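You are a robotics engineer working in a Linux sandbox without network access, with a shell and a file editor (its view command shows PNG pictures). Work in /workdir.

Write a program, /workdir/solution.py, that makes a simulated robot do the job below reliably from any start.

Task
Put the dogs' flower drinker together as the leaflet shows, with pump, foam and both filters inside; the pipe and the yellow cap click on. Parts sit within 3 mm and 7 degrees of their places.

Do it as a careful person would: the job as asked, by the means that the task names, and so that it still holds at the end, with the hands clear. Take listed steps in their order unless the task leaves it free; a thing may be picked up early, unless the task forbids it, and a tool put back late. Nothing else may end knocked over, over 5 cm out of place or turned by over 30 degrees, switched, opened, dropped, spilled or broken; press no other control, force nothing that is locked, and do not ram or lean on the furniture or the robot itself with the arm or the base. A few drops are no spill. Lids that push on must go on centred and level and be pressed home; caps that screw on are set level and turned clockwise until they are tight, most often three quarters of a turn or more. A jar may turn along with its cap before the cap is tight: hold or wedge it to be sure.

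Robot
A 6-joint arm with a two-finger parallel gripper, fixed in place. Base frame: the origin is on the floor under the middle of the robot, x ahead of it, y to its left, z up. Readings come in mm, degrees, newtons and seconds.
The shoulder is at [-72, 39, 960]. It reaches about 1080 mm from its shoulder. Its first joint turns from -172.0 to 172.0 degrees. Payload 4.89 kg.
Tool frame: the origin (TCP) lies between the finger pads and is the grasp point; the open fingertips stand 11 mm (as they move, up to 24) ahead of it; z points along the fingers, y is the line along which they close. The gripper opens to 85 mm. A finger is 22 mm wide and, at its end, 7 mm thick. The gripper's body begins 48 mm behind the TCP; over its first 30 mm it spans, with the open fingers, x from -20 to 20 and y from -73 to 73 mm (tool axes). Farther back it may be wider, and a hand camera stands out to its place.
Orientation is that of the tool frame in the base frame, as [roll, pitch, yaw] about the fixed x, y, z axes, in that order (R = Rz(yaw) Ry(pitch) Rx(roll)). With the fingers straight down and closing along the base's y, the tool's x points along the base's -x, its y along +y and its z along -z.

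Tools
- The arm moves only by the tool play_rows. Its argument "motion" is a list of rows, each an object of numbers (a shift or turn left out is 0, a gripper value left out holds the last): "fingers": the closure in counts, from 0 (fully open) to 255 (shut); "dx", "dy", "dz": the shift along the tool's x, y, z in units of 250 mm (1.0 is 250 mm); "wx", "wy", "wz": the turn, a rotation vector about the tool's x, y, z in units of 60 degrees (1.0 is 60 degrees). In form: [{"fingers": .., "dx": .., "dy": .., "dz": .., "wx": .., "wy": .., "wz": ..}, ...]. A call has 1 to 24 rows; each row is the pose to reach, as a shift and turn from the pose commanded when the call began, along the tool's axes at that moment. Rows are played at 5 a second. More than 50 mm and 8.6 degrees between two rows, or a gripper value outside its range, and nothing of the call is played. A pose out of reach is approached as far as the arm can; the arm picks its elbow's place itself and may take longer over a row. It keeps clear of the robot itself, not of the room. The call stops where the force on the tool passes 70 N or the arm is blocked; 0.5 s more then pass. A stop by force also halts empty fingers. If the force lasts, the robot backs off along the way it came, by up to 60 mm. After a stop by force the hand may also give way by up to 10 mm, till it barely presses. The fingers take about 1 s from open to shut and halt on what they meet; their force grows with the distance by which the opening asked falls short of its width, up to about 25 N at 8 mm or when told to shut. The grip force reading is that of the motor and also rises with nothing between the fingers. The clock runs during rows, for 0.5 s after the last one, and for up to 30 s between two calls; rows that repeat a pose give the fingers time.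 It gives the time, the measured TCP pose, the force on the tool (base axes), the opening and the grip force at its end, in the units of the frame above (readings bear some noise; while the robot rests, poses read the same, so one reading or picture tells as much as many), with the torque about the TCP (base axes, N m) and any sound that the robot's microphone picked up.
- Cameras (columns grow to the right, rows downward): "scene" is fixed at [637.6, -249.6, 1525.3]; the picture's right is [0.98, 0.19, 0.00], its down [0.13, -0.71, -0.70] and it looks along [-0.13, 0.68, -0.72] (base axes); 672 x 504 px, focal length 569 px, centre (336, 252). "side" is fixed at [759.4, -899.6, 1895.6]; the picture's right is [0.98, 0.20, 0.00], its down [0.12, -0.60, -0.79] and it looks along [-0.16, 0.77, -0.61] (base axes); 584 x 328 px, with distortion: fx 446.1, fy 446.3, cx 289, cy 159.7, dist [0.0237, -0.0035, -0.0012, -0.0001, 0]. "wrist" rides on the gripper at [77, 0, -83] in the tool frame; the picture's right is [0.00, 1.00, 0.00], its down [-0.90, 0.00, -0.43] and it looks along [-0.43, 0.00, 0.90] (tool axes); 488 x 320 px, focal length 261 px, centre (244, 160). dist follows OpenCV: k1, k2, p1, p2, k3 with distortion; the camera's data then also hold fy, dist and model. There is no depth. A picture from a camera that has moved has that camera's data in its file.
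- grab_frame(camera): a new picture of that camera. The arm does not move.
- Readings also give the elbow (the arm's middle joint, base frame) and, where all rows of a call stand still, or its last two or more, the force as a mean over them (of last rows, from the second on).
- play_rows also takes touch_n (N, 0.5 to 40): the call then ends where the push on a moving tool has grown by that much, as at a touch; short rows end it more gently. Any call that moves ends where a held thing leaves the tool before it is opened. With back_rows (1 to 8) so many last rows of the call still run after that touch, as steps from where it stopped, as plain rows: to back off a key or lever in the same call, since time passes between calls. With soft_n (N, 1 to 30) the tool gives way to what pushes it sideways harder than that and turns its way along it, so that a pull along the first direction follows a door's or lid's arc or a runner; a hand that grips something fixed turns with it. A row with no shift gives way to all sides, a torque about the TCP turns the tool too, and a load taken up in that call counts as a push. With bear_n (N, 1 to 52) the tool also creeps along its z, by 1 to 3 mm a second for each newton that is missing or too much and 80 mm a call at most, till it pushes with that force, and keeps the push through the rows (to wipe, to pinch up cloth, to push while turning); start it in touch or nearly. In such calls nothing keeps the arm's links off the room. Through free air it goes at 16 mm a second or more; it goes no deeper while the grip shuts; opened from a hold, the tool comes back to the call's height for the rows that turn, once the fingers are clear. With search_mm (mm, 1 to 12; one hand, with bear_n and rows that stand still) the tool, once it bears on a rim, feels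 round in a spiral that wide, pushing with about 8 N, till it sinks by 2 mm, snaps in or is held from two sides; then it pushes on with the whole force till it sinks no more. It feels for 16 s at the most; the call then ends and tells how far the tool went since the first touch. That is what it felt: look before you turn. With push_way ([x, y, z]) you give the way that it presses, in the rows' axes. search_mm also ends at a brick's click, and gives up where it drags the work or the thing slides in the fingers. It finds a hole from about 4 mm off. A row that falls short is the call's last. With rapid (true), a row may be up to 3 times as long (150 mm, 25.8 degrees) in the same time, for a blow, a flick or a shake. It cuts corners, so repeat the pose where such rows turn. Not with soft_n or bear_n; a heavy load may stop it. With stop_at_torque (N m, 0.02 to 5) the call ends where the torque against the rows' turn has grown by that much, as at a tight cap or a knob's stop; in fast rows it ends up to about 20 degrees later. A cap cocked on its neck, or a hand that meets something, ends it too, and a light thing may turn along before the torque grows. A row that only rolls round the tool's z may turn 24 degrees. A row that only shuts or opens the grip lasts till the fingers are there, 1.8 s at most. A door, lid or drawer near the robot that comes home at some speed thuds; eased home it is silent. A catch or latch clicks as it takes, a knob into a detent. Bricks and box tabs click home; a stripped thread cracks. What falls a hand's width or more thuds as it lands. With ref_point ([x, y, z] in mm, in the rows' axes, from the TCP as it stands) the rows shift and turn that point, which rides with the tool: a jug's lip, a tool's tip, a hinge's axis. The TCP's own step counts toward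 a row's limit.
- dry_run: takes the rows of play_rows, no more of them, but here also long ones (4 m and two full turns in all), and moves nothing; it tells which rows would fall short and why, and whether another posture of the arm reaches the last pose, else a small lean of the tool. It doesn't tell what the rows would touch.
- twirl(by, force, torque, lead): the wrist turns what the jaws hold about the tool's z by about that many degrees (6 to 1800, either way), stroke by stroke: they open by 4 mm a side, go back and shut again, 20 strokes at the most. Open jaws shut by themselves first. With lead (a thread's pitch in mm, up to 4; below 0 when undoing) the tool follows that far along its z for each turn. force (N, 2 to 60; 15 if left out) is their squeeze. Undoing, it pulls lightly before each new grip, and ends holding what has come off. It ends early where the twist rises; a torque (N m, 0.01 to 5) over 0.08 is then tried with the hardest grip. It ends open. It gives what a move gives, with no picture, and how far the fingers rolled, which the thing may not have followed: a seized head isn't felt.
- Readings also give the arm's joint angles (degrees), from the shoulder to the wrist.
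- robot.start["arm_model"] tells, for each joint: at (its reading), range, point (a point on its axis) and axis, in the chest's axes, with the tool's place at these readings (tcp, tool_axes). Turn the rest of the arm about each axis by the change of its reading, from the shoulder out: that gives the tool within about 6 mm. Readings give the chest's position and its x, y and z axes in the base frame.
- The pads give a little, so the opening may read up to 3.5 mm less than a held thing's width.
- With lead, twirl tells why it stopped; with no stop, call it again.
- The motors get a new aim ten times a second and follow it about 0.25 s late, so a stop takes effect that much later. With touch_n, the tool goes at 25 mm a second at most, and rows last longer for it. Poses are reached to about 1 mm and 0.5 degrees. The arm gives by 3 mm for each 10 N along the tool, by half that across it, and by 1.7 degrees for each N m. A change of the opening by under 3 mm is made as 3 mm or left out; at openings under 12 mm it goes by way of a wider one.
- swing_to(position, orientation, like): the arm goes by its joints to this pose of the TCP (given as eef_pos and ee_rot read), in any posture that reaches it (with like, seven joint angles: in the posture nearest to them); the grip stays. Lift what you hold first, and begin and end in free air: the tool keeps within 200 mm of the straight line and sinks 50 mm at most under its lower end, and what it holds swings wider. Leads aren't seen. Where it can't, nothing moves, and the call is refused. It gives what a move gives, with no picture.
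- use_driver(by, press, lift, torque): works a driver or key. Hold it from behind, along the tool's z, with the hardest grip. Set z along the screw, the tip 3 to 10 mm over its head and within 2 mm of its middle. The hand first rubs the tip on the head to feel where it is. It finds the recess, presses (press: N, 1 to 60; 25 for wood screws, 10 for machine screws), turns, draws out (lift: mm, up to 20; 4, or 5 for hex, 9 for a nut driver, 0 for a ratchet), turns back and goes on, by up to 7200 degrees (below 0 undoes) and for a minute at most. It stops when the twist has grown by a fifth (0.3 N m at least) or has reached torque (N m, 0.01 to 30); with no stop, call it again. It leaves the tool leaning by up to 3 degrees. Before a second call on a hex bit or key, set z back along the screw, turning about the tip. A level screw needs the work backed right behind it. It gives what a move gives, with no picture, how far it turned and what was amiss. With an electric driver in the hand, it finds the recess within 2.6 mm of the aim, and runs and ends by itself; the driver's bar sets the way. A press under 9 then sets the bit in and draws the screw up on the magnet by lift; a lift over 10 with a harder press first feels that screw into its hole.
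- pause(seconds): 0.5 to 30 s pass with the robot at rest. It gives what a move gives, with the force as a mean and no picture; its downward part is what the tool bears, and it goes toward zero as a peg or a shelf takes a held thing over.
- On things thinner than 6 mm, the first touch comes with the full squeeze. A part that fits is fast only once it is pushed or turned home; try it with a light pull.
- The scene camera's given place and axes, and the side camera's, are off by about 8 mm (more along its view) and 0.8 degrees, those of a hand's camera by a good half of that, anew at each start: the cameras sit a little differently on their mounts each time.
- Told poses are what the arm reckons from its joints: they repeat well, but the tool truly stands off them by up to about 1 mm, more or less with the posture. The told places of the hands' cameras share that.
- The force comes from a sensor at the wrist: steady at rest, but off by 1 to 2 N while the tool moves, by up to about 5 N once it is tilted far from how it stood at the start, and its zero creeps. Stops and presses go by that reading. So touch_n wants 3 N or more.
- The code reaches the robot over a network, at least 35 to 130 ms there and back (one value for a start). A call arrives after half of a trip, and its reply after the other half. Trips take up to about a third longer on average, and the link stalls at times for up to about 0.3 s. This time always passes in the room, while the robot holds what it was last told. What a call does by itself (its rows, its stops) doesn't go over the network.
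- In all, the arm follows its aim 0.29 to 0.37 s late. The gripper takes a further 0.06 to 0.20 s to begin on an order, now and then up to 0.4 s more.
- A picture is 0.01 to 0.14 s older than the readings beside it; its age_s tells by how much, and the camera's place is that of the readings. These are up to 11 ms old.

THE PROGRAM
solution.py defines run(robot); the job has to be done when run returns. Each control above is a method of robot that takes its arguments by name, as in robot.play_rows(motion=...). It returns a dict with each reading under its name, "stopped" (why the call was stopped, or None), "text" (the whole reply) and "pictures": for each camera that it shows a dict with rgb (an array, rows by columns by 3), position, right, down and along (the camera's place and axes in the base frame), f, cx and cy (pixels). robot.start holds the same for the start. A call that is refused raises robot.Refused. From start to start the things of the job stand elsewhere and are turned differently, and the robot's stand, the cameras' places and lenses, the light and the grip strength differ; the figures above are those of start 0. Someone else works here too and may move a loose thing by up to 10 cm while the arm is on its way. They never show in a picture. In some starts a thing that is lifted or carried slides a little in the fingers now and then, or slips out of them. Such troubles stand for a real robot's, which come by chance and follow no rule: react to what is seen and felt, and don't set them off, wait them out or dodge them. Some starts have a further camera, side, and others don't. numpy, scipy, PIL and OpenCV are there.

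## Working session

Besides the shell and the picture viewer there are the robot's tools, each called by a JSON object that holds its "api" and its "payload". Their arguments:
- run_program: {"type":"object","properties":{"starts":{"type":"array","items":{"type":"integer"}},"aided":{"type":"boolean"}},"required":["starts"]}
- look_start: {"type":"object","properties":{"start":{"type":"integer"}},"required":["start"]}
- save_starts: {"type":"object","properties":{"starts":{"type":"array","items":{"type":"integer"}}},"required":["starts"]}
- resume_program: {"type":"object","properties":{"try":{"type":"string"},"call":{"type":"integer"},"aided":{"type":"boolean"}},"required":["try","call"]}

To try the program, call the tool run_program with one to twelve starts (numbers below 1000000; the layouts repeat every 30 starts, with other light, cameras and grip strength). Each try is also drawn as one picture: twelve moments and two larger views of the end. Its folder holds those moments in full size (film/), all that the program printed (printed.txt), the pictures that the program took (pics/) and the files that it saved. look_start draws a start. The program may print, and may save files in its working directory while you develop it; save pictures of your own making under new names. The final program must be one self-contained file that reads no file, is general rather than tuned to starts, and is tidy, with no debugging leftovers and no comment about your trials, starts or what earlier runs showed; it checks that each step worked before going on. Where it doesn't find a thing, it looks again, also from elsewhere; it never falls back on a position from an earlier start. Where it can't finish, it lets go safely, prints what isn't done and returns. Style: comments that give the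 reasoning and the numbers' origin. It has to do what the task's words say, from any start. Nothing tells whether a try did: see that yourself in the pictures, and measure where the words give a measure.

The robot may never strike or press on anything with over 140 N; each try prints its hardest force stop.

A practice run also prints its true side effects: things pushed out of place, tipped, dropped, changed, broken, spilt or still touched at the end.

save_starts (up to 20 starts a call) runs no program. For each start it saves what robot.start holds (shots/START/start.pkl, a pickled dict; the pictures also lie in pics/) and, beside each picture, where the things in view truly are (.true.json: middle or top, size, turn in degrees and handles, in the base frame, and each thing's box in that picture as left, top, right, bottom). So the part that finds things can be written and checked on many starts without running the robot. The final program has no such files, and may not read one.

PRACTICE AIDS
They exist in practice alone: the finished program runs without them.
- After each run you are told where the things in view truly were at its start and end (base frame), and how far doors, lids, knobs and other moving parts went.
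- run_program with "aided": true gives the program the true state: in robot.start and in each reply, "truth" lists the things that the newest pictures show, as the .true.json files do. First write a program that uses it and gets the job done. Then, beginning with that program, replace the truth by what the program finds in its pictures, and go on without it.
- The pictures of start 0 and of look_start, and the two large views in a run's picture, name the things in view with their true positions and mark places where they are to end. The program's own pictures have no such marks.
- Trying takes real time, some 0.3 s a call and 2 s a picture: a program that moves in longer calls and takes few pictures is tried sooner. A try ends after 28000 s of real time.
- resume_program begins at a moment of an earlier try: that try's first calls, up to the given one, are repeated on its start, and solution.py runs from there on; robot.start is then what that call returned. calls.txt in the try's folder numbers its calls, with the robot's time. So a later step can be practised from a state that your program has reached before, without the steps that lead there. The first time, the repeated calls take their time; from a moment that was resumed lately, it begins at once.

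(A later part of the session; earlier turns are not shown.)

```bash
cd /workdir; cat src/10_geometry.py src/20_shapes.py
```

```text
"""Puts the dogs' flower drinker together, in the leaflet's order: foam, pump, pipe, pan, both filters,
deck, daisy and cap.

The fixed cameras find the basin. Views from all round it then measure its place and the true mount of
the hand camera, which does all the rest: a shape's known edges are fitted to its pictures, good to
about 1 mm. Each part is found, gripped, looked at in the fingers, lowered by touch and looked at in
its seat. Where a step fails, the hand is emptied and the part is looked for anew.
"""

import contextlib
import functools
import itertools

import cv2
import numpy as np
from scipy.ndimage import gaussian_filter1d, percentile_filter
from scipy.spatial.transform import Rotation


# ------------------------------------------------------------------------------------------------
# Poses are 4 x 4 matrices; lengths are in mm and angles in degrees.
# ------------------------------------------------------------------------------------------------

def pose(xyz=(0, 0, 0), yaw=0.0, pitch=0.0, roll=0.0):
    T = np.eye(4)
    T[:3, :3] = Rotation.from_euler("xyz", (roll, pitch, yaw), degrees=True).as_matrix()
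    T[:3, 3] = xyz
    return T


def inverse(T):
    return np.linalg.inv(T)


def apply(T, points):
    return np.asarray(points, float) @ T[:3, :3].T + T[:3, 3]


def shifted(T, by):
    """The pose moved along the base's axes."""
    T = T.copy()
    T[:3, 3] += by
    return T


def raised(T, height):
    return shifted(T, (0, 0, height))


def from_twist(twist):
    """A pose from a shift and a rotation vector."""
    T = np.eye(4)
    T[:3, :3] = Rotation.from_rotvec(twist[3:], degrees=True).as_matrix()
    T[:3, 3] = twist[:3]
    return T


def to_twist(T):
    return np.r_[T[:3, 3], Rotation.from_matrix(T[:3, :3]).as_rotvec(degrees=True)]


def gap(A, B):
    """Distance and angle between two poses."""
    twist = to_twist(inverse(A) @ B)
    return np.linalg.norm(twist[:3]), np.linalg.norm(twist[3:])


def wrap(angle, period=360.0):
    return (angle + period / 2) % period - period / 2


def bearing(vector):
    return np.degrees(np.arctan2(vector[1], vector[0]))


def towards(angle):
    return np.array([np.cos(np.radians(angle)), np.sin(np.radians(angle)), 0.0])


def tilt(T):
    return np.degrees(np.arccos(np.clip(T[2, 2], -1, 1)))


FINGERS_DOWN = pose(pitch=180)


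def hand(xyz, heading, lean=0.0, roll=0.0):
    """A tool pose. The hand camera looks along `heading`; `lean` swings the fingers that way."""
    return pose(xyz, heading, -lean, roll) @ FINGERS_DOWN


def backed_off(T, distance):
    """Where a hand comes from to reach a pose: from above, but in the plane midway between its fingers."""
    up = np.array([0, 0, 1.0]) - T[2, 1] * T[:3, 1]
    return shifted(T, distance * up / np.linalg.norm(up))


def hand_angles(T):
    """Heading, lean and roll of a tool pose."""
    roll, pitch, yaw = Rotation.from_matrix((T @ FINGERS_DOWN)[:3, :3]).as_euler("xyz", degrees=True)
    return np.array([yaw, -pitch, roll])


# ------------------------------------------------------------------------------------------------
# Shapes. Each thing is a set of edges, which the cameras fit, and of convex solids, which hide
# edges and stand in the hand's way. The sizes are measured on the parts. A thing's origin lies
# in the middle of its underside, and its x runs along the basin's length.
# ------------------------------------------------------------------------------------------------

CLEAR, FAINT = 1.0, 0.25    # how surely an edge shows: outlines always, creases in some light only


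def stroke(a, b, trust=CLEAR, lighter=0, spacing=3.0):
    """Rows of point, tangent, trust and lighter side (+1 left, seen from above; 0 either)."""
    a, b = np.array(a, float), np.array(b, float)
    length = np.linalg.norm(b - a)
    count = max(2, round(length / spacing))
    along = (np.arange(count)[:, None] + 1.0) / (count + 1)
    return np.c_[a + (b - a) * along, np.tile([*(b - a) / length, trust, lighter], (count, 1))]


def arc(radius, z, trust=CLEAR, lighter=0, centre=(0, 0), span=(0, 360), count=24):
    t = np.radians(span[0] + (span[1] - span[0]) * (np.arange(count) + 0.5) / count)
    return np.c_[centre[0] + radius * np.cos(t), centre[1] + radius * np.sin(t), np.full(count, z),
                 -np.sin(t), np.cos(t), np.tile([0, trust, lighter], (count, 1))]


CORNERS = np.array([(1, 1), (-1, 1), (-1, -1), (1, -1)])


def oblong(a, b, z, trust=CLEAR, lighter=0, x=0.0, corner=0.0, spacing=3.0):
    """A level rectangle of half sides a and b, counter-clockwise, so its left is its inside."""
    rows = []
    for i, (start, end) in enumerate(zip(CORNERS, np.roll(CORNERS, -1, 0))):
        inset = (end - start) / 2 * corner
        rows.append(stroke([*start * (a, b) + inset + (x, 0), z], [*end * (a, b) - inset + (x, 0), z],
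                           trust, lighter, spacing))
        if corner:
            centre = start * (a - corner, b - corner) + (x, 0)
            rows.append(arc(corner, z, trust, lighter, centre, (90 * i, 90 * i + 90), 3))
    return np.vstack(rows)


def box_edges(a, b, z0, z1):
    """The twelve edges of a box; those of its underside lie in its shadow."""
    return [oblong(a, b, z1), oblong(a, b, z0, 0.4)] + [stroke([*c, z0], [*c, z1]) for c in CORNERS * (a, b)]


def solid(planes):
    """A convex solid is a table of 18 planes (outward normal and offset), filled up by repeats."""
    return np.resize(planes, (18, 4)).astype(float)


def block(x0, x1, y0, y1, z0, z1, cuts=()):
    return solid([*np.c_[np.vstack([np.eye(3), -np.eye(3)]), [x1, y1, z1, -x0, -y0, -z0]], *cuts])


def slab(a, b, z0, z1, corner):
    return block(-a, a, -b, b, z0, z1, [(*c / np.sqrt(2), 0, (a + b) / np.sqrt(2) - 0.46 * corner) for c in CORNERS])


def post(radius, z0, z1, x=0.0, y=0.0):
    t = np.arange(16) * np.pi / 8
    sides = np.c_[np.cos(t), np.sin(t), 0 * t, radius * np.cos(np.pi / 16) + x * np.cos(t) + y * np.sin(t)]
    return solid([*sides, (0, 0, 1, z1), (0, 0, -1, -z0)])


def walls(a, b, thick, z0, z1):
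    """Four walls round an opening of half sides a and b."""
    A, B = a + thick, b + thick
    return [block(a, A, -B, B, z0, z1), block(-A, -a, -B, B, z0, z1),
            block(-a, a, b, B, z0, z1), block(-a, a, -B, -b, z0, z1)]


def placed_solids(solids, T):
    """The solids of a thing at pose T, in the frame that T is given in."""
    return list(np.asarray(solids) @ np.block([[T[:3, :3].T, (T[:3, 3] @ T[:3, :3])[:, None]], [0, 0, 0, 1]]))


def within(points, solids, distance):
    """Those solids that may come within a distance of the box round the points."""
    table, low, high = np.reshape(solids, (-1, 18, 4)), points.min(0), points.max(0)
    apart = table[..., :3] @ (low + high) / 2 - abs(table[..., :3]) @ (high - low) / 2 - table[..., 3]
    return table[apart.max(1) < distance]


def hidden(points, eye, solids):
    """Which points a solid hides from the eye; solids shrink by 0.3 mm, so as to show their own edges."""
    table = within(np.vstack([points, eye]), solids, 0)
    normals = table[..., :3].reshape(-1, 3).T
    room, rate = table[..., 3].ravel() - 0.3 - points @ normals, (eye - points) @ normals
    t = room / np.where(rate == 0, 1e-9, rate)
    enters = np.where(rate < 0, t, 0).reshape(len(points), len(table), 18)
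    leaves = np.where(rate >= 0, t, 1).reshape(enters.shape)
    return (enters.max(2).clip(0) < leaves.min(2).clip(None, 1)).any(1)


def clearance(points, solids, enough=30.0):
    """The least distance of the points from the solids, at least, and up to `enough`; below 0 inside one."""
    return min(((s[:, :3] @ points.T - s[:, 3:]).max(0).min() for s in within(points, solids, enough)), default=enough)


class Shape:
    def __init__(self, name, colour, size, core, symmetry, edges, solids, barrels=(), rests=(), flips=False, tint=0.7):
        self.name, self.colour, self.solids = name, colour, solids
        self.pure_colour = "pure black" if colour == "black" else colour    # away from its blurred edges
        self.size = np.array(size, float)
        self.middle = np.array([0, 0, size[2] / 2])
        self.reach = np.linalg.norm(self.size) / 2
        self.core = core            # a ring of this radius round the middle shows the thing's colour,
        self.tint = tint            # at least over this share
        self.symmetry = symmetry    # it looks the same after this turn; 0 if it is round
        turns = [pose(yaw=yaw) for yaw in range(0, 360, symmetry or 1)]
        self.likes = np.array(turns + [turn @ pose((0, 0, size[2]), roll=180) for turn in turns if flips])
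        self.edges = np.vstack(edges)
        self.barrels = barrels      # round walls (radius, z0, z1, x, trust), whose outline follows the eye
        self.points = np.vstack([self.edges[:, :3], self.edges[:, :3] * (1, 1, 0)])
        # The ways it can lie on a floor, each given by pitch and roll; the handiest comes first.
        self.rests = [self.grounded(pose(pitch=pitch, roll=roll)) for pitch, roll in rests or [(0, 0)]]

    def grounded(self, T):
        """Turned like T, with the middle over the origin and the lowest point at height 0."""
        T = shifted(T, -apply(T, self.middle))
        return raised(T, -apply(T, self.points)[:, 2].min())

    def outline(self, eye):
        """The edges that face an eye, given in the shape's own frame."""
        rows = [self.edges]
        for radius, z0, z1, x, trust in self.barrels:
            way = eye[:2] - (x, 0)
            half = np.degrees(np.arccos(min(1.0, radius / max(np.linalg.norm(way), 1e-6))))
            for angle in (bearing(way) + half, bearing(way) - half):
                foot = radius * towards(angle) + (x, 0, 0)
                rows.append(stroke(foot + (0, 0, z0), foot + (0, 0, z1), trust, spacing=2.0))
        rows = np.vstack(rows)
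        rows = rows[~hidden(rows[:, :3], eye, self.solids)]
        if self.colour == "black":      # black on black hardly shows
            rows[hidden(rows[:, :3], 2 * rows[:, :3] - eye, self.solids), 6] = FAINT
        return rows


def petal_tips():
    tip = arc(7.25, 10.7, centre=(22.2, 0), span=(-80, 80), count=7)
    turns = [pose(yaw=45 * k) for k in range(8)]
    return [np.c_[apply(T, tip[:, :3]), apply(T, tip[:, 3:6]), tip[:, 6:]] for T in turns]


def deck_slots():
    """Both sides of each of the ten dark slots."""
    return [stroke((x - 19 * way, y - 0.9 * way, 4.4), (x + 19 * way, y - 0.9 * way, 4.4), CLEAR, -1, 9)
            for x in (-54, 54) for y in range(-20, 21, 10) for way in (1, -1)]


BOX_RESTS = [(0, 0), (90, 0), (0, 90)]


def foam(width):
    """The foam narrows evenly in a grip."""
    return Shape("foam", "blue", (40, width, 30), 9, 180, box_edges(20, width / 2, 0, 30),
                 [block(-20, 20, -width / 2, width / 2, 0, 30)], rests=BOX_RESTS, flips=True)


FLOOR, FRAME_TOP, RIM = 8.0, 17.0, 62.0     # the basin's floor, the white frame on it, its rim
POCKET_FLOOR, DECK_TOP = 60.0, 78.0         # where the filters lie in the fitted pan; the fitted deck's top
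PUMP_X, FOAM_X, FILTER_X = -8.0, -57.7, 50.2    # middles of the pockets
TRAY_FLOOR, TRAY_RIM = 4.0, 12.0

# The lamps glare on the basin's floor, so less of it looks teal.
BASIN = Shape("basin", "teal", (180, 130, 62), 50, 360,
              [oblong(90, 65, RIM, corner=16, spacing=7), oblong(82.4, 57.4, RIM, lighter=-1, spacing=7),
               oblong(82.4, 57.4, FLOOR, FAINT, spacing=14),
               oblong(51.5, 22.3, FRAME_TOP, lighter=1, x=-30.7, spacing=5),
               oblong(24.5, 18.5, FRAME_TOP, lighter=-1, x=PUMP_X, spacing=5),
               oblong(20.5, 18.5, FRAME_TOP, lighter=-1, x=FOAM_X, spacing=5)],
              walls(82.4, 57.4, 7.6, 0, RIM) + [block(-83, 83, -58, 58, 0, FLOOR)]
              + [block(-82, 20.8, y, y + 3.8, 0, FRAME_TOP) for y in (-22.3, 18.5)]
              + [block(x, x + 4.3, -20, 20, 0, FRAME_TOP) for x in (-82.5, -37, 16.5)], tint=0.4)
PUMP = Shape("pump", "black", (48, 36, 30), 9, 360,
             box_edges(24, 18, 0, 30) + [arc(3.4, 40, centre=(8, 0), count=12)],
             [block(-24, 24, -18, 18, 0, 30), post(4.3, 29, 38, 8)], [(4.3, 30, 38, 8, CLEAR)],
             rests=BOX_RESTS + [(-90, 0), (0, -90), (196, 0)])
FOAM = foam(36)
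PIPE = Shape("pipe", "green", (21, 21, 80), 2, 0,
             [arc(10.4, 0), arc(10.4, 12, FAINT), arc(7, 72, FAINT, count=16), arc(3, 80, count=8)],
             [post(10.4, 0, 12), post(7, 0, 72), post(4.5, 0, 77)],
             [(10.4, 0, 12, 0, CLEAR), (7, 12, 72, 0, CLEAR), (4.5, 72, 77, 0, CLEAR)],
             rests=[(93.2, 0), (0, 0)])     # it lies on its collar and its far end
PAN = Shape("pan", "white", (180, 130, 33), 25, 180,
            [oblong(90, 65, 20.2, corner=16, spacing=7), arc(16, 33.6, FAINT), arc(7.4, 33.6)]
            + [oblong(20.7, 25.7, 20.2, 0.5, x=x, spacing=5) for x in (-FILTER_X, FILTER_X)],
            [post(16, 19, 33.5), block(-29.5, 29.5, -65, 65, 8, 20), block(-78, 78, 25.7, 65, 8, 20),
             block(-78, 78, -65, -25.7, 8, 20), block(70.9, 90, -53, 53, 8, 20),
             block(-90, -70.9, -53, 53, 8, 20), block(-82, 82, -57, 57, 0, 6)],
            [(16, 20, 33, 0, FAINT)])
FILTER = Shape("filter", "black", (40, 50, 14), 11, 180,
               box_edges(19.7, 24.7, 1.2, 13.3), [block(-19.7, 19.7, -24.7, 24.7, 1.2, 13.3)],
               rests=BOX_RESTS, flips=True)
# A filter in its pocket ends flush and is as dark as the gap round it: only the pocket's outline shows.
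FLUSH_FILTER = Shape("filter", "black", FILTER.size, 11, 180, [oblong(20.7, 25.7, 14.2)], FILTER.solids)
DECK = Shape("deck", "steel", (180, 130, 22), 35, 180,
             [oblong(90, 64.9, 4, corner=16, spacing=7), arc(22, 22.4, FAINT), arc(7.4, 22.4)] + deck_slots(),
             [slab(90, 65, 0, 4, 16), post(22, 0, 22)], [(22, 4, 22, 0, FAINT)])
RING = Shape("daisy", "white", (58, 58, 14), 16, 45,
             [arc(12, 14, FAINT), arc(7.3, 14), arc(7.3, 0)] + petal_tips(), [post(12, 0, 14), post(29, 0, 10)],
             rests=[(0, 0), (-67.5, 90), (180, 0)])     # on edge, it stands on two petals
CAP = Shape("cap", "yellow", (23, 23, 17), 4, 0,
            [arc(11.6, 0.4, 0.5), arc(11.6, 10.4), arc(9.1, 15.5), arc(7.3, 0, 0.5)],
            [post(11.6, 0, 10.4), post(9.1, 0, 15.5)], [(11.6, 0, 10.4, 0, CLEAR)],
            rests=[(0, 0), (90, 0), (180, 0)])
TRAY = Shape("tray", "brown", (280, 310, 12), 120, 180,
             [oblong(139, 153, TRAY_RIM, lighter=-1, corner=7, spacing=12)],
             walls(136, 151, 4, 0, TRAY_RIM) + [block(-138, 138, -153, 153, 0, TRAY_FLOOR)],
             tint=0.4)      # the parts cover much of it
PEG = post(4, 0, 16, 91, -90)       # stands in the tray that holds the pipe
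# An A3 board that leans back by 27 degrees; the solid takes in its stand.
LEAFLET = Shape("leaflet", "white", (135, 420, 265), 40, 360,
                [stroke((-67, y, 0), (67, y, 265), spacing=12) for y in (-210, 210)]
                + [stroke((x, -210, z), (x, 210, z), spacing=12) for x, z in ((-67, 0), (67, 265))],
                [block(-67, 130, -210, 210, 0, 265, [(-0.892, 0, 0.451, 60)])])


def tip_ahead(opening):
    """How far the fingertips stand ahead of the TCP: they swing on 57 mm links, 11 to 24.5 mm."""
    return np.sqrt(57.15 ** 2 - (opening / 2 - 5) ** 2) - 32.5


def finger_solids(opening):
    """What hides things from the hand camera, in the tool frame: two fingers and their links."""
    tip, half = tip_ahead(opening), opening / 2
    return [block(-12.5, 12.5, half - 1, half + 10, tip - 40, tip + 1.5),
            block(-12.5, 12.5, -half - 10, 1 - half, tip - 40, tip + 1.5),
            block(-9, 9, half, half + 20, tip - 40, tip - 8), block(-9, 9, -half - 20, -half, tip - 40, tip - 8),
            block(-21, 21, half, 80, -120, tip - 37), block(-21, 21, -80, -half, -120, tip - 37),
            block(-21, 21, -80, 80, -120, -46)]


def skin(x0, x1, y0, y1, z0, z1, spacing):
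    """Points on the faces of a box."""
    axes = [np.linspace(a, b, int(np.ceil((b - a) / spacing)) + 1) for a, b in ((x0, x1), (y0, y1), (z0, z1))]
    points = np.stack(np.meshgrid(*axes), -1).reshape(-1, 3)
    return points[((points == (x0, y0, z0)) | (points == (x1, y1, z1))).any(1)]


@functools.cache
def finger_points(opening):
    """Both fingers, which thicken toward their links."""
    tip, half = tip_ahead(opening), opening / 2
    one = np.vstack([skin(-11, 11, half, half + 7.5, tip - 12, tip, 4),
                     skin(-11, 11, half, half + 14, tip - 28, tip - 18, 6),
                     skin(-14, 14, half, half + 24, tip - 42, tip - 35, 7),
                     skin(-18, 18, half, half + 31, -48, max(-47, tip - 50), 8)])
    return np.vstack([one, one * (1, -1, 1)])


# The gripper's body, the wrist behind it and the camera.
BODY = np.vstack([skin(-20, 20, -73, 73, -78, -48, 13), skin(-54, 54, -54, 54, -200, -88, 19),
                  skin(50, 105, -35, 35, -110, -65, 18)])
```

```bash
cd /workdir; cat src/30_vision.py
```

```text
# ------------------------------------------------------------------------------------------------
# Seeing: colour tells where a thing may be, and its edges tell exactly where it is.
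# ------------------------------------------------------------------------------------------------

class Camera:
    """What is learnt about a camera at this start."""

    def __init__(self):
        self.correction = np.eye(4)     # from its told place to its true one
        self.gain = None                # evens out its brightness and colour cast


class Picture:
    def __init__(self, data, camera, fingers=()):
        self.camera, self.fingers = camera, list(fingers)
        self.rgb = np.asarray(data["rgb"], np.float32)
        # The told centre counts from the picture's corner, array indices from a pixel's middle.
        self.f, self.centre = data["f"], np.array([data["cx"], data["cy"]]) - 0.5
        if "dist" in data:
            K = np.array([[self.f, 0, self.centre[0]], [0, data.get("fy", self.f), self.centre[1]], [0, 0, 1]])
            self.rgb = cv2.undistort(self.rgb, K, np.asarray(data["dist"], float))
        self.soft = cv2.GaussianBlur(self.rgb, (0, 0), 1.0)
        self.extent = np.array(self.rgb.shape[1::-1])
        self.told = pose(data["position"])
        self.told[:3, :3] = Rotation.from_matrix(np.c_[data["right"], data["down"], data["along"]]).as_matrix()
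        self._edge_distance, self._masks = None, {}
        if camera.gain is None:     # the brightest third of a picture is mostly table
            self.balance(self.soft[self.soft[..., 1] >= np.percentile(self.soft[..., 1], 65)])

    def balance(self, table):
        """Evens out the camera's colours by pixels of the table top, whose beige is known."""
        tone = np.log(table + 6)
        cast = np.median(tone - tone[:, 1:2], 0) - (0.01, 0, -0.13)
        self.camera.gain = 165 * np.exp(-cast - np.percentile(tone[:, 1], 85))      # 165 where it is not shaded
        self._masks = {}

    @property
    def place(self):
        return self.told @ self.camera.correction

    def project(self, points):
        place = self.place
        q = (points - place[:3, 3]) @ place[:3, :3]
        return q[..., :2] / np.maximum(q[..., 2:], 1.0) * self.f + self.centre

    def inside(self, pixels, border=3):
        return ((pixels >= border) & (pixels < self.extent - 1 - border)).all(-1)

    def index(self, pixels):
        """Row and column of the nearest pixel."""
        whole = np.rint(pixels).clip(0, self.extent - 1).astype(int)
        return whole[..., 1], whole[..., 0]

    def shows(self, colour, pixels):
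        if colour not in self._masks:
            self._masks[colour] = has_colour(colour, self.soft * self.camera.gain)
        return self._masks[colour][self.index(pixels)]

    def covers(self, solids, pixels):
        """Which pixels look at one of the solids."""
        far = 3000 * np.c_[(pixels - self.centre) / self.f, np.ones(len(pixels))]
        return hidden(apply(self.place, far), self.place[:3, 3], solids)

    def inward(self, shape, T, pixels, normals):
        """For edge pixels, steps of a pixel and a half toward the shape's middle."""
        return 1.5 * normals * np.sign(((self.project(apply(T, shape.middle)) - pixels) * normals).sum(1))[:, None]

    def pixel_size(self, point):
        return np.linalg.norm(point - self.place[:3, 3]) / self.f

    def edge_distance(self):
        """For each of eight edge directions, every pixel's distance from such an edge."""
        if self._edge_distance is None:
            dx, dy = cv2.Sobel(self.soft, -1, 1, 0), cv2.Sobel(self.soft, -1, 0, 1)
            best = (dx * dx + dy * dy).argmax(2)[..., None]
            dx, dy = (np.take_along_axis(d, best, 2)[..., 0] for d in (dx, dy))
            # Sobel gives eight times the slope; grain stays under 2.5 grey levels a pixel.
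            edge = cv2.Canny(dx.astype(np.int16), dy.astype(np.int16), 20, 36, L2gradient=True) > 0
            angle = np.degrees(np.arctan2(dy, dx))
            self._edge_distance = np.array([
                cv2.distanceTransform((~edge | (abs(wrap(angle - 22.5 * k, 180)) > 24)).astype(np.uint8),
                                      cv2.DIST_L2, 3) for k in range(8)])
        return self._edge_distance

    def edges_of(self, shape, T, solids=()):
        """The shape's edge rows that this picture shows, with their pixels and left normals."""
        eye = self.place[:3, 3]
        rows = shape.outline(apply(inverse(T), eye))
        points = apply(T, rows[:, :3])
        pixels = self.project(points)
        along = self.project(points + 0.1 * rows[:, 3:6] @ T[:3, :3].T) - pixels
        normals = along[:, ::-1] * (1, -1) / (np.linalg.norm(along, axis=1, keepdims=True) + 1e-9)
        shown = self.inside(pixels) & ~hidden(points, eye, self.fingers + list(solids))
        share = rows[shown, 6].sum() / max(rows[:, 6].sum(), 1e-6)
        return rows[shown], pixels[shown], normals[shown], share

    def nearest_edges(self, pixels, normals, lighter, reach, colour, inward):
        """How far along each normal the likeliest edge lies (pixels), and its slope.

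        An edge that has the thing's colour on its inner side is likelier to be the thing's own."""
        steps = np.arange(-reach - 2, reach + 2.01, 0.25)
        line = pixels[:, None] + steps[:, None] * normals[:, None]
        profile = 0
        for aside in (-1, 0, 1):
            at = (line + aside * (normals[:, ::-1] * (1, -1))[:, None]).astype(np.float32)
            profile += cv2.remap(self.rgb, at[..., 0], at[..., 1], cv2.INTER_CUBIC, borderMode=cv2.BORDER_REPLICATE)
        rise = gaussian_filter1d(profile / 3, 2.0, axis=1, order=1) * 4
        slope = np.linalg.norm(rise, axis=2)
        before, here, after = slope[:, :-2], slope[:, 1:-1], slope[:, 2:]
        peak = (here > before) & (here >= after) & (abs(steps[1:-1]) <= reach)
        peak &= rise[:, 1:-1, 0] * lighter[:, None] >= 0     # red parts white from teal best
        own = self.shows(colour, line[:, 1:-1] + 1.3 * inward[:, None]) | (lighter != 0)[:, None]
        merit = peak * np.minimum(here, 30) * np.exp(-(steps[1:-1] / reach) ** 2) * np.where(own, 1, 0.15)
        at = np.arange(len(pixels)), merit.argmax(1)
        a, b, c = before[at], here[at], after[at]
        offset = steps[1:-1][at[1]] + 0.125 * ((a - c) / np.minimum(a - 2 * b + c, -1e-6)).clip(-1, 1)
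        return offset, b * (merit[at] > 0)


def surroundings(values):
    """For each pixel, the value that only a fifth of those within 75 pixels exceed."""
    return cv2.resize(percentile_filter(values[::8, ::8], 80, size=19), values.shape[::-1])


def has_colour(name, rgb):
    """Loose tests on ratios of red, green and blue, which shade leaves alone."""
    r, g, b = np.moveaxis(np.log(rgb + 6.0), -1, 0)
    # Sunlight warms patches of the table by up to 0.25. There a grey thing is still less warm than the
    # tray round it by 0.15, or darker than the white pan round it by more than any shade (a factor of 2.5).
    limit = (surroundings((r - b) * (r - g < 0.25)) - 0.14).clip(0.1, 0.3)      # without the red carpet
    limit[g < surroundings(g) - np.log(2.5)] = 0.27
    grey = (r - b > -0.25) & (r - b < limit.clip(0.2)) & (abs(g - (r + b) / 2) < 0.1)
    dark = (np.ptp(rgb, axis=-1) < 14) & (g < np.log(55))       # black that mirrors the basin's teal
    return {"teal": (g - r > 0.1) & (b - r > 0.1) & (b - g < 0.25),
            "blue": (b - r > 0.2) & (b - g > 0.12),
            "green": (g - r > 0.15) & (g - b > 0.25),
            "yellow": (g - b > 0.45) & (r - g > -0.05),
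            "brown": (r - b > 0.15) & (r - g > 0.05),
            "black": (grey & (g < np.log(140))) | dark,
            "pure black": grey & (r - b < limit) & (g < np.log(125)),     # the table stays beige in the shade
            "white": grey & (g > np.log(70)),
            "steel": grey}[name]


class Sighting:
    """A fitted pose; the shares of its edges that are in view, were found there, and have its colour."""

    def __init__(self, T=None, share=0.0, support=0.0, colour=0.0):
        self.T, self.share, self.support, self.colour = T, share, support, colour
        self.merit = support * min(1.0, colour) * min(1.0, share / 0.75)


def best_of(sightings):
    return max(sightings, key=lambda s: s.merit, default=Sighting())


# How far a thing may be from a guess of its pose: shifts (mm) and turns (degrees) about x, y, z.
LEVEL = np.array([20, 20, 0.02, 0.01, 0.01, 10])    # on a floor whose height is known
ROUGH = np.array([20, 20, 3, 1, 1, 10])             # on the table or in a tray
LEANING = np.array([20, 20, 3, 3, 3, 10])           # or on a tray's rim
LOOSE = np.array([20, 20, 10, 10, 10, 10])          # or anyhow
MOUNT = np.array([6, 6, 6, 0.6, 0.6, 0.6])          # the task's figures for a camera's mount


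def match(picture, shape, T, solids, reach):
    """Pairs edge points of the shape with the picture's edges near them."""
    rows, pixels, normals, share = picture.edges_of(shape, T, solids)
    if len(rows) < 6:
        return None
    inward = picture.inward(shape, T, pixels, normals)
    offset, slope = picture.nearest_edges(pixels, normals, rows[:, 7], reach, shape.colour, inward)
    return dict(picture=picture, points=rows[:, :3], targets=pixels + offset[:, None] * normals, normals=normals,
                weights=np.sqrt(rows[:, 6]) * ((slope - 2.5) / 12).clip(0, 1), trust=rows[:, 6], share=share,
                found=(abs(offset) < 0.8) & (slope > 4),
                coloured=picture.shows(shape.colour, pixels + inward))


def adjust(matches, T, guess, spread, frame, scale, camera=None):
    """Robust Gauss-Newton steps for the pose (and the camera's mount) that puts the points on their edges."""
    back = inverse(frame)
    for _ in range(4):
        offsets = [to_twist(back @ T @ inverse(guess) @ frame)] + ([to_twist(camera.correction)] if camera else [])
        firmness = 1 / (np.r_[spread, MOUNT] if camera else spread) ** 2
        H, pull = np.diag(firmness), firmness * np.concatenate(offsets)
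        for m in matches:
            picture, normals, place = m["picture"], m["normals"], m["picture"].place
            points = apply(T, m["points"])
            q = apply(inverse(place), points)
            miss = ((picture.project(points) - m["targets"]) * normals).sum(1)
            g = np.c_[normals, -(normals * q[:, :2]).sum(1) / q[:, 2]] * picture.f / q[:, 2:]
            h = g @ place[:3, :3].T @ frame[:3, :3]
            J = np.c_[h, np.radians(np.cross(apply(back, points), h))]
            if camera:
                J = np.c_[J, -g, -np.radians(np.cross(q, g))]
            w = m["weights"] / (1 + (miss / scale) ** 2)
            H, pull = H + (J.T * w) @ J, pull + (J.T * w) @ miss
        step = -np.linalg.solve(H, pull)
        T = frame @ from_twist(step[:6]) @ back @ T
        if camera:
            camera.correction = camera.correction @ from_twist(step[6:])
    return T


def fit(shape, guess, pictures, spread=LEVEL, solids=(), reaches=(3, 2, 1.5), frame=None, camera=None, T=None):
    """Draws a shape from a guess onto the pictures' edges; `spread` is meant in the axes of `frame`."""
    frame = pose(apply(guess, shape.middle)) if frame is None else frame
    T = guess if T is None else T
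    for reach in (*reaches, None):
        matches = [m for m in (match(p, shape, T, solids, reach or 1.5) for p in pictures) if m]
        if not matches:
            return Sighting(T)
        if reach:
            T = adjust(matches, T, guess, spread, frame, reach / 3, camera)
    trust, found, colour = (np.concatenate([m[key] for m in matches]) for key in ("trust", "found", "coloured"))
    return Sighting(T, max(m["share"] for m in matches), trust @ found / trust.sum(), colour.mean() / shape.tint)


def track(shape, place, pictures, solids):
    """Fits a thing that stands on the table, and may have been pushed by some 15 mm and 10 degrees."""
    def near(T, spread):
        return fit(shape, place, pictures, spread, solids, (4, 3, 2, 1.5), T=T)

    best = near(place, LEVEL)
    if best.support < 0.85 and best.share > 0.3:
        pushes = itertools.product((0, -7, 7, -14, 14), (0, -7, 7, -14, 14), (0, -4, 4, -8, 8))
        pushed = max((near(place @ pose((x, y, 0), yaw), LEVEL) for x, y, yaw in pushes), key=lambda s: s.support)
        best = pushed if pushed.support > best.support + 0.08 else best
    # In a grazing view, the millimetre by which the arm is off its told pose already shows.
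    return best if best.support > 0.7 else max(best, near(best.T, ROUGH), key=lambda s: s.support)


def coloured(picture, shape, middles):
    """For places of the shape's middle: the share of its core that has its colour."""
    ring = shape.core * np.array([towards(a) for a in range(0, 360, 45)])
    pixels = picture.project(np.asarray(middles)[..., None, :] + ring)
    return (picture.shows(shape.pure_colour, pixels) & picture.inside(pixels, 0)).mean(-1)


def candidates(picture, shape, rest, radius, solids=(), swing=180, count=6):
    """Poses worth a fit: the pose `rest`, moved by up to `radius` and turned about the upright."""
    middle = apply(rest, shape.middle)
    step = max(1.3 * picture.pixel_size(middle), shape.reach / 35)
    axis = np.arange(-radius, radius + 1e-6, step)
    shifts = np.stack(np.meshgrid(axis, axis, [0.0]), -1).reshape(-1, 3)
    shifts = shifts[np.linalg.norm(shifts, axis=1) <= radius]
    shifts = shifts[coloured(picture, shape, middle + shifts) >= 0.85 * shape.tint]
    period = shape.symmetry if tilt(rest) < 5 else 360
    turn_step = np.degrees(1.4 * step / shape.reach)
    yaws = np.arange(-1, 1, turn_step / min(swing, period / 2)) * min(swing, period / 2) if period else [0]
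    distance, found = picture.edge_distance(), []
    # Within a tile the same edges show, and run the same way.
    tile_of = np.rint(shifts[:, :2] / max(100, 1.5 * shape.reach)) @ (1, 1000)
    for tile in np.unique(tile_of):
        near = shifts[tile_of == tile]
        centre = near.mean(0)
        slack = step / picture.pixel_size(middle + centre)
        for yaw in yaws:
            T = pose(middle + centre, yaw) @ pose(-middle) @ rest
            rows, here, normals, share = picture.edges_of(shape, T, solids)
            if share < 0.3:
                continue
            way = np.rint(np.degrees(np.arctan2(normals[:, 1], normals[:, 0])) / 22.5).astype(int) % 8
            points, inward, best = apply(T, rows[:, :3]), picture.inward(shape, T, here, normals), near - centre
            for points_tried, kept in ((14, 25), (90, 2)):      # a few points weed out most places
                few = np.unique(np.linspace(0, len(rows) - 1, points_tried).astype(int))
                pixels = picture.project(points[few] + best[:, None])
                merit = np.exp(-0.5 * (distance[(way[few], *picture.index(pixels))] / slack) ** 2) @ rows[few, 6]
                merit *= picture.shows(shape.colour, pixels + inward[few]).mean(1) / rows[few, 6].sum()
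                order = np.argsort(-merit)[:kept]
                best, merit = best[order], merit[order]
            found += [(m, shifted(T, shift)) for m, shift in zip(merit, best)]
    chosen = []
    for merit, T in sorted(found, key=lambda pair: -pair[0]):
        if merit < 0.25 * shape.tint or len(chosen) == count:
            break
        if all(mismatch(shape, T, other) > 2.5 * step for other in chosen):
            chosen.append(T)
    return chosen


def aligned(shape, T, like):
    """Of all the poses that look like T, the one that is turned least against `like`."""
    R = T[:3, :3].T @ like[:3, :3]
    yaw = np.degrees(np.arctan2(R[1, 0] - R[0, 1], R[0, 0] + R[1, 1]))
    return T @ pose(yaw=yaw - wrap(yaw, shape.symmetry) if shape.symmetry else yaw)


def mismatch(shape, A, B):
    """About how far the shape's farthest point moves between two poses."""
    B = aligned(shape, B, A)
    return np.linalg.norm(apply(A, shape.middle) - apply(B, shape.middle)) + np.radians(gap(A, B)[1]) * shape.reach


def label_contrast(picture, T):
    """How much lighter the brightest spots are where a pump at T bears its white "5V" than its top."""
    def lightness(x0, x1):
        grid = np.stack(np.meshgrid(np.linspace(x0, x1, 12), np.linspace(-5, 5, 7), [30.0]), -1).reshape(-1, 3)
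        return picture.rgb[picture.index(picture.project(apply(T, grid)))].mean(1)
    return (np.percentile(lightness(-19, -3), 85) + 10) / (np.median(lightness(-22, 22)) + 10)


def detect(picture, shape, rest, radius, solids=(), spread=LEVEL, swing=180, count=6):
    """All sightings of a shape within `radius` of the pose `rest`."""
    return [fit(shape, T, [picture], spread, solids, (4, 2.5, 1.5))
            for T in candidates(picture, shape, rest, radius, solids, swing, count)]
```

```bash
cd /workdir; cat src/50_arm.py; cat dev/rp.py dev/tail.py dev/final.py dev/build.sh
```

```text
# ------------------------------------------------------------------------------------------------
# The arm
# ------------------------------------------------------------------------------------------------

class Failed(Exception):
    """A step did not work out; the text says why."""


class Missing(Failed):
    """A thing was not found, however it was looked for."""


class Kinematics:
    """The arm as robot.start describes it, to tell beforehand which poses it reaches."""

    def __init__(self, start):
        model = start["arm_model"]
        self.used = [i for i, axis in enumerate(model["axis"]) if np.any(axis)]
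        chest = pose(start["chest position"])
        chest[:3, :3] = np.transpose(start["chest axes"])
        self.home = np.array(model["at"])[self.used]
        self.limits = np.array(model["range"])[self.used]
        self.points = apply(chest, np.array(model["point"])[self.used])
        self.axes = np.array(model["axis"])[self.used] @ chest[:3, :3].T
        tool = pose(model["tcp"])
        tool[:3, :3] = np.transpose(model["tool_axes"])
        self.tool = chest @ tool
        # The model is good to 6 mm, and near the stretched elbow that is worth many degrees.
        self.margin = np.array([3, 3, 18, 3, 3, 4])

    def azimuth(self, point):
        return bearing(point - self.points[0])

    def outward(self, point, radius):
        """How far a point lies outside a circle round the first joint, as a vector."""
        return (np.linalg.norm((point - self.points[0])[:2]) - radius) * towards(self.azimuth(point))

    def forward(self, q):
        """The tool's pose, and each joint's point and axis."""
        turns = Rotation.from_rotvec(self.axes * (q - self.home)[:, None], degrees=True).as_matrix()
        R, t, points, axes = np.eye(3), np.zeros(3), [], []
        for turn, point, axis in zip(turns, self.points, self.axes):
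            points.append(R @ point + t)
            axes.append(R @ axis)
            R, t = R @ turn, t + R @ (point - turn @ point)
        T = np.eye(4)
        T[:3, :3], T[:3, 3] = R @ self.tool[:3, :3], apply(self.tool, (0, 0, 0)) @ R.T + t
        return T, np.array(points), np.array(axes)

    def solve(self, T):
        """The joint angles for a tool pose in the posture of the start, or None."""
        q = self.home.copy()
        q[0] += wrap(self.azimuth(T[:3, 3]) - self.azimuth(self.tool[:3, 3]))
        q[5] += q[0] - self.home[0] - hand_angles(T)[0] + hand_angles(self.tool)[0]
        for _ in range(30):
            now, points, axes = self.forward(q)
            turn = Rotation.from_matrix(T[:3, :3] @ now[:3, :3].T).as_rotvec()
            error = np.r_[(T[:3, 3] - now[:3, 3]) / 300, turn]
            if np.abs(error).max() < 1e-3:
                q[5] = wrap(q[5])
                inside = (q > self.limits[:, 0] + self.margin) & (q < self.limits[:, 1] - self.margin)
                return q if inside.all() else None
            J = np.c_[np.cross(axes, now[:3, 3] - points) / 300, axes].T
            step = np.degrees(np.linalg.solve(J.T @ J + 1e-3 * np.eye(6), J.T @ error))
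            q += step / max(1, np.abs(step).max() / 25)
        return None


OPEN = 85.0
LENS = np.array([77.0, 0.0, -83.0])         # the hand camera's place in the tool frame
SIGHT = np.array([-0.43, 0.0, 0.903])       # and the way it looks


def counts(opening):
    """The finger order for an opening, from the openings read at these orders."""
    return float(np.interp(opening, (0, 1.5, 18.0, 35.3, 52.4, 68.5, 85.2), (255, 247, 200, 150, 100, 50, 0)))


class Arm:
    def __init__(self, robot):
        self.robot, self.kinematics = robot, Kinematics(robot.start)
        self.heard = ""
        self.note(robot.start)

    def note(self, reply, expected=None):
        roll, pitch, yaw = reply["ee_rot"]
        self.T = self.aim = pose(reply["eef_pos"], yaw, pitch, roll)
        self.joints = np.array(reply["joint angles"])[self.kinematics.used]
        self.opening, self.lift = reply["gripper_width"], reply["contact_force"][2]
        self.holds = reply["grasp_force"] > 3       # empty fingers read 0, the soft foam 8 N, hard things 30 N
        self.heard += str(reply.get("heard", ""))
        if expected is not None and not reply["stopped"]:
            # Rows count from the commanded pose, of which the arm leaves up to a quarter degree undone.
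            turn = to_twist(inverse(self.T) @ expected)[3:]
            self.aim = self.T @ from_twist(np.r_[0, 0, 0, turn * min(1, 0.27 / (np.linalg.norm(turn) + 1e-9))])
        return reply.get("stopped")

    def reaches(self, T, solids):
        """Whether the arm gets there, with the housings of its wrist joints (radius 60 mm) free."""
        q = self.kinematics.solve(T)
        if q is None:
            return False
        housings = np.vstack([self.kinematics.forward(q)[1][3:5], apply(T, (0, 0, -242))])
        return clearance(housings, solids, 80) >= 80

    def play(self, poses, opening=None, **options):
        """Goes through the poses; returns why it was stopped, or None."""
        for first in range(0, len(poses), 24):
            batch = poses[first:first + 24]
            rows = [dict(zip(("dx", "dy", "dz", "wx", "wy", "wz"),
                             (to_twist(inverse(self.aim) @ T) / (250, 250, 250, 60, 60, 60)).tolist()))
                    for T in batch]
            if opening is not None:
                rows[0]["fingers"] = counts(opening)
            try:
                stopped = self.note(self.robot.play_rows(motion=rows, **options), batch[-1])
            except self.robot.Refused as refusal:
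                raise Failed(f"the arm refused a move ({refusal})") from refusal
            if stopped:
                return stopped
        return None

    def line(self, A, B, step=40.0):
        """Poses from A to B. The hand turns the way that keeps the last joint within its range."""
        ends = []
        for T in (A, B):
            angles, q = hand_angles(T), self.kinematics.solve(T)
            q = self.joints if q is None else q
            angles[0] += 360 * round((q[0] - q[5] - angles[0]) / 360)
            ends.append(np.r_[T[:3, 3], angles])
        change = ends[1] - ends[0]
        count = int(max(np.linalg.norm(change[:3]) / step, np.abs(change[3:]).sum() / 7.5)) + 1
        return [hand(v[:3], *v[3:]) for v in ends[0] + np.arange(1, count + 1)[:, None] / count * change]

    def move(self, poses, opening=None, **options):
        """A move that is meant to meet nothing."""
        stopped = self.play(poses, opening, **options)
        if stopped:
            raise Failed(f"a move was {stopped}")

    def rise(self, height):
        self.move(self.line(self.aim, raised(self.aim, height), 12))

    def lower(self, goal, force, step=5.0):
        """Goes toward a pose until the tool meets something with that force."""
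        return self.play(self.line(self.aim, goal, step), touch_n=force)

    def press(self, force, seconds, **options):
        """Pushes straight down, then eases off again: the arm yields half a millimetre for each newton."""
        idle, down = self.lift, self.T[:3, :3].T @ (0, 0, -1)
        self.play([self.aim] * round(5 * seconds), bear_n=force, push_way=down.tolist(), **options)
        for _ in range(3):
            if self.lift > idle + 3:
                self.play([raised(self.aim, 0.35 * (self.lift - idle))] * 2)

    def grip(self, opening):
        self.play([self.aim] * 2, opening)

    def steady(self):
        """Whether the fingers are at rest. At rest their opening reads the same within half a millimetre."""
        openings = [self.opening]
        for _ in range(2):
            self.play([self.aim])
            openings.append(self.opening)
        return np.ptp(openings) < 0.8

    def travel(self, goal, solids, load=np.empty((0, 3)), opening=None):
        """Goes to a pose just high enough to clear everything, so that a load that slips falls only a little."""
        points = np.vstack([finger_points(round(self.opening))[::7], finger_points(opening or 0)[::7], BODY, load])
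        start, step = self.aim, 22 if len(load) else 32
        low = min(start[2, 3], goal[2, 3])
        # The second route leads by half the arm's reach, where it can turn the hand any way.
        inward = [shifted(T, -self.kinematics.outward(T[:3, 3], 600)) for T in (start, goal)]
        for corners in ([start, goal], [start, *inward, goal]):
            way = [start] + [T for A, B in itertools.pairwise(corners) for T in self.line(A, B, step)]
            # A move that ends downward ends true sideways.
            least = [start[2, 3]] + [low] * (len(way) - 2) + [goal[2, 3] + 6]
            heights = np.array([self.headroom(T, z, points, solids) for T, z in zip(way, least)])
            apart = abs(np.subtract.outer(range(len(way)), range(len(way))))
            heights = (heights - step * (apart - 1).clip(0)).max(1)     # ramps instead of steps
            way = [raised(T, z - T[2, 3]) for T, z in zip(way, heights)]
            if all(self.reaches(T, solids) for T in way[1:]):
                if heights[0] > start[2, 3] + 1:
                    self.move(self.line(start, way[0], step / 2))
                return self.move(way[1:] + self.line(way[-1], goal, 22), opening)
        raise Failed("there is no free way")

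    def headroom(self, T, least, points, solids):
        """The lowest height at which the hand may pass a place; the arm cuts corners by up to 15 mm."""
        passes = [raised(T, z - T[2, 3]) for z in least + np.arange(0, 400, 8)]
        free = list(itertools.dropwhile(lambda T: clearance(apply(T, points), solids) < 18, passes)) or passes[-1:]
        return next((T for T in free[::3] if self.reaches(T, solids)), free[0])[2, 3]
"""offline replay: from rp import *; g=replay('runs/007_start16')"""
import pickle,sys,glob,cv2,numpy as np
sys.path[:0]=['dev','.']
from mont import mont
class End(BaseException): pass
def unpack(r):
    r=dict(r)
    if r.get('pictures'): r['pictures']={k:dict(v,rgb=cv2.imdecode(v['rgb'],1)) for k,v in r['pictures'].items()}
    return r
def getlog(d): return pickle.load(open(glob.glob('runs/'+d+'/log.pkl')[0],'rb'))
class Fake:
    offline=True
    class Refused(Exception): pass
    def __init__(s,d,stop=None): s.L=getlog(d); s.start=unpack(s.L[0][2]); s.i=0; s.stop=stop or len(s.L)
    def __getattr__(s,name):
        def call(**k):
            s.i+=1
            if s.i>=s.stop: raise End('end')
            n,kk,r=s.L[s.i]
            if n!=name: raise End('diverged at %d: %s vs %s'%(s.i,name,n))
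            if 'refused' in r: raise s.Refused(r['refused'])
            return unpack(r)
        return call
def source(d=None):
    return ''.join(open(f).read() for f in sorted(glob.glob('src/*.py'))+['dev/tail.py']) if d is None else open(glob.glob('runs/'+d+'/solution.py')[0]).read()
def replay(d,stop=None,quiet=False,own=False,tail=12):
    g={'__name__':'sol'}; src=source(d if own else None); open('/tmp/sol.py','w').write(src); exec(compile(src,'/tmp/sol.py','exec'),g)
    if quiet: g['debug']=lambda *a:None
    g['_R']=g['_Logger'](Fake(d,stop)); loc={}
    try: g['_run'](g['_R'])
    except BaseException as e:
        print('->',repr(e)); tb=e.__traceback__
        if not isinstance(e,(End,g['Failed'])): import traceback; traceback.print_exc()
        while tb: loc.update(tb.tb_frame.f_locals if tb.tb_frame.f_code.co_name not in('call','replay') else {}); tb=tb.tb_next
    if not quiet: print('\n'.join(g['_OUT'][-tail:]))
    g['print']=print
    return {**g,**loc}
def draw(pic,items,size=500,box=None):
    U=[pic.edges_of(sh,T)[1] for sh,T in items]; u=np.vstack(U) if U else np.zeros((0,2))
    lo,hi=(u.min(0)-12,u.max(0)+12) if box is None and len(u) else (np.zeros(2),pic.extent)
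    k=size/(hi-lo).max()
    im=cv2.warpAffine(pic.rgb[...,::-1].copy(),np.array([[k,0,-k*lo[0]],[0,k,-k*lo[1]]],float),tuple(((hi-lo)*k).astype(int)),flags=cv2.INTER_CUBIC).clip(0,255).astype(np.uint8)
    for u,c in zip(U,[(0,0,255),(0,255,255),(255,0,255),(0,255,0)]*9):
        for a in (u-lo)*k: cv2.circle(im,tuple((a*16).astype(int)),14,c,-1,cv2.LINE_AA,4)
    return im
np.set_printoptions(suppress=True,precision=1,linewidth=200)
def show(d,rng):
    L=getlog(d)
    for i in rng:
        n,k,r=L[i]
        if n=='grab_frame': print(i,n); continue
        print(i,len(k.get('motion',[])),k['motion'][0].get('fingers') if 'motion' in k else n,{a:b for a,b in k.items() if a not in('motion','push_way')},np.array(r['eef_pos']),np.array(r['contact_force']),'w',r['gripper_width'],'g',r['grasp_force'],'t',r['time_s'],(r['stopped'] or '')[:60],r.get('heard') or '')
def wrist(d,i): return unpack(getlog(d)[i][2])['pictures']['wrist']['rgb'][...,::-1].copy()
def marks(g,p,shape,T,solids=(),scale=2):
    im=cv2.resize(p.rgb[...,::-1].astype(np.uint8),None,fx=scale,fy=scale,interpolation=cv2.INTER_CUBIC)
    m=g['match'](p,shape,T,solids,1.5)
    if m:
        for a,f in zip(p.project(g['apply'](T,m['points'])),m['found']): cv2.circle(im,tuple(((a+.5)*scale).astype(int)),2,(0,255,0) if f else (0,0,255),-1)
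    return im
def picture(g,d,i,L=None):
    L=L or getlog(d); j=i
    while 'eef_pos' not in L[j][2]: j-=1
    r=L[j][2]; T=g['pose'](r['eef_pos'],*r['ee_rot'][::-1])
    return g['Picture'](unpack(L[i][2])['pictures']['wrist'],g['bench'].cameras['wrist'],g['placed_solids'](g['finger_solids'](r['gripper_width']),T))


# ---- development only ----
import pickle, time, traceback, os
np.set_printoptions(suppress=True, precision=1, linewidth=200)
_NAMES = {'drinker pump': PUMP, 'filter foam': FOAM, 'filter pan': PAN, 'charcoal filter': FILTER, 'drinking deck': DECK, 'daisy ring': RING, 'riser pipe': PIPE, 'spout cap': CAP, 'drinker parts tray': TRAY, 'drinker basin': BASIN}
_R = None
_OUT = []
_print = print
def print(*a, **k):
    _OUT.append('[%d] !! ' % _R.n + ' '.join(map(str, a))); _print('[%d]' % _R.n, *a, **k)
def debug(what, part, s, *more):
    out = '[%d] %s %s' % (_R.n, what, part.shape.name if part else '')
    if s is not None and s.T is not None:
        out += ' m%.2f s%.2f c%.2f v%.2f' % (s.merit, s.support, s.colour, s.share)
        if part is not None:
            c = apply(s.T, part.shape.middle); out += ' at %s' % c
            ts = [t for t in _R.truth or [] if _NAMES.get(t['name']) is part.shape]
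            if ts:
                t = min(ts, key=lambda t: np.linalg.norm(c - t['centre'])); out += ' err %s tilt %d/%.0f' % (c - t['centre'], t['tilt'], tilt(s.T))
    _OUT.append(' '.join(map(str, (out, *more))))
def _pack(r):
    r = dict(r)
    if r.get('pictures'):
        r['pictures'] = {k: dict(v, rgb=cv2.imencode('.png', np.asarray(v['rgb']))[1]) for k, v in r['pictures'].items()}
    return r
_P_DROP = 0
_ONLY = None
def _inject(s, name, k):
    import sys
    if not _P_DROP or name != 'play_rows' or type(s.r).__name__ == 'Fake': return False
    f, names, part = sys._getframe(), [], None
    while f:
        names.append(f.f_code.co_name)
        if f.f_code.co_name == 'put': part = f.f_locals.get('part')
        f = f.f_back
    rows = k['motion']
    if 'fingers' in rows[0]: s.fingers = rows[0]['fingers']
    if 'rng' not in s.__dict__: s.rng = np.random.default_rng(int(abs(np.asarray(s.start['pictures']['scene']['rgb'], float).sum())) + _SEED); s.drops = {}
    if part is None or 'recover' in names or 'release' in names or 'press' in names or 'refind_drinker' in names or s.drops.get(id(part), 0) >= 1: return False
    if _ONLY and part.shape.name not in _ONLY: return False
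    hit = np.flatnonzero(s.rng.random(len(rows)) < _P_DROP * (0.4 if 'touch_n' in k else 1))
    if not len(hit): return False
    i = int(hit[0]); s.drops[id(part)] = s.drops.get(id(part), 0) + 1
    rows = rows[:i + 3]
    rows += [dict(rows[-1]) for _ in range(min(2, 24 - len(rows)))]
    rows[i]['fingers'] = max(0, s.fingers - 70); k['motion'] = rows
    _OUT.append('[%d] ======== INJECT %s row %d of %s' % (s.n, part.shape.name, i, 'lower' if 'touch_n' in k else 'travel' if 'travel' in names else 'other'))
    return True
_SEED = 0
_RESUME = None
_STOP = None
class _Hybrid:
    def __init__(s, robot, d, n):
        s.r, s.Refused, s.L, s.i, s.n = robot, robot.Refused, pickle.load(open('/workdir/runs/%s/log.pkl' % d, 'rb')), 0, n
        s.start = s.unpack(s.L[0][2])
    def unpack(s, r):
        r = dict(r)
        if r.get('pictures'): r['pictures'] = {k: dict(v, rgb=cv2.imdecode(v['rgb'], 1)) for k, v in r['pictures'].items()}
        return r
    def __getattr__(s, name):
        def call(**k):
            s.i += 1
            if s.i > s.n: return getattr(s.r, name)(**k)
            assert s.L[s.i][0] == name, s.i
            return s.unpack(s.L[s.i][2])
        return call
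class _Logger:
    def __init__(s, robot):
        s.r, s.start, s.Refused, s.n = robot, robot.start, robot.Refused, 0
        s.log, s.truth = [('start', {}, _pack(robot.start))], robot.start.get('truth')
    def __getattr__(s, name):
        def call(**k):
            s.n += 1
            if type(s.r).__name__ != 'Fake' and (s.n > 520 or time.process_time() > 750): raise RuntimeError('dev budget used up')
            inject = _inject(s, name, k)
            try: r = getattr(s.r, name)(**k)
            except s.Refused as e:
                s.log.append((name, k, {'refused': str(e)})); raise
            if inject: r = dict(r, stopped='INJECTED: the held thing left the tool')
            s.log.append((name, k, _pack(r)))
            if r.get('stopped') and 'as much as was asked' not in r['stopped'] and 'it sank' not in r['stopped'] or r.get('heard') and r['heard'] != 'snap': _OUT.append('[%d] >> %s | %s' % (s.n, (r.get('stopped') or '')[:60], r.get('heard')))
            if r.get('truth') and name == 'grab_frame': s.truth = r['truth']
            return r
        return call
_run = run
def run(robot):
    global _R
    if _RESUME: robot = _Hybrid(robot, *_RESUME)
    _R = _Logger(robot); t = time.process_time()
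    try: _run(_R)
    except Exception: print(traceback.format_exc()[-700:])
    print('cpu %.0f calls %d' % (time.process_time() - t, _R.n))
    open('debug.txt', 'w').write('\n'.join(_OUT) + '\n')
    pickle.dump(_R.log, open('log.pkl', 'wb'))
import glob,ast,re
src='\n\n\n'.join(open(f).read().strip('\n') for f in sorted(glob.glob('/workdir/src/*.py')))+'\n'
src=''.join(l for l in src.splitlines(True) if not l.lstrip().startswith('debug('))
assert 'debug' not in src
ast.parse(src)
assert max(map(len,src.splitlines()))<=120
open('/workdir/solution.py','w').write(src); print(len(src.splitlines()),'lines')
cd /workdir; cat src/*.py dev/tail.py > solution.py; python3 -c "import ast;ast.parse(open('solution.py').read())"
```

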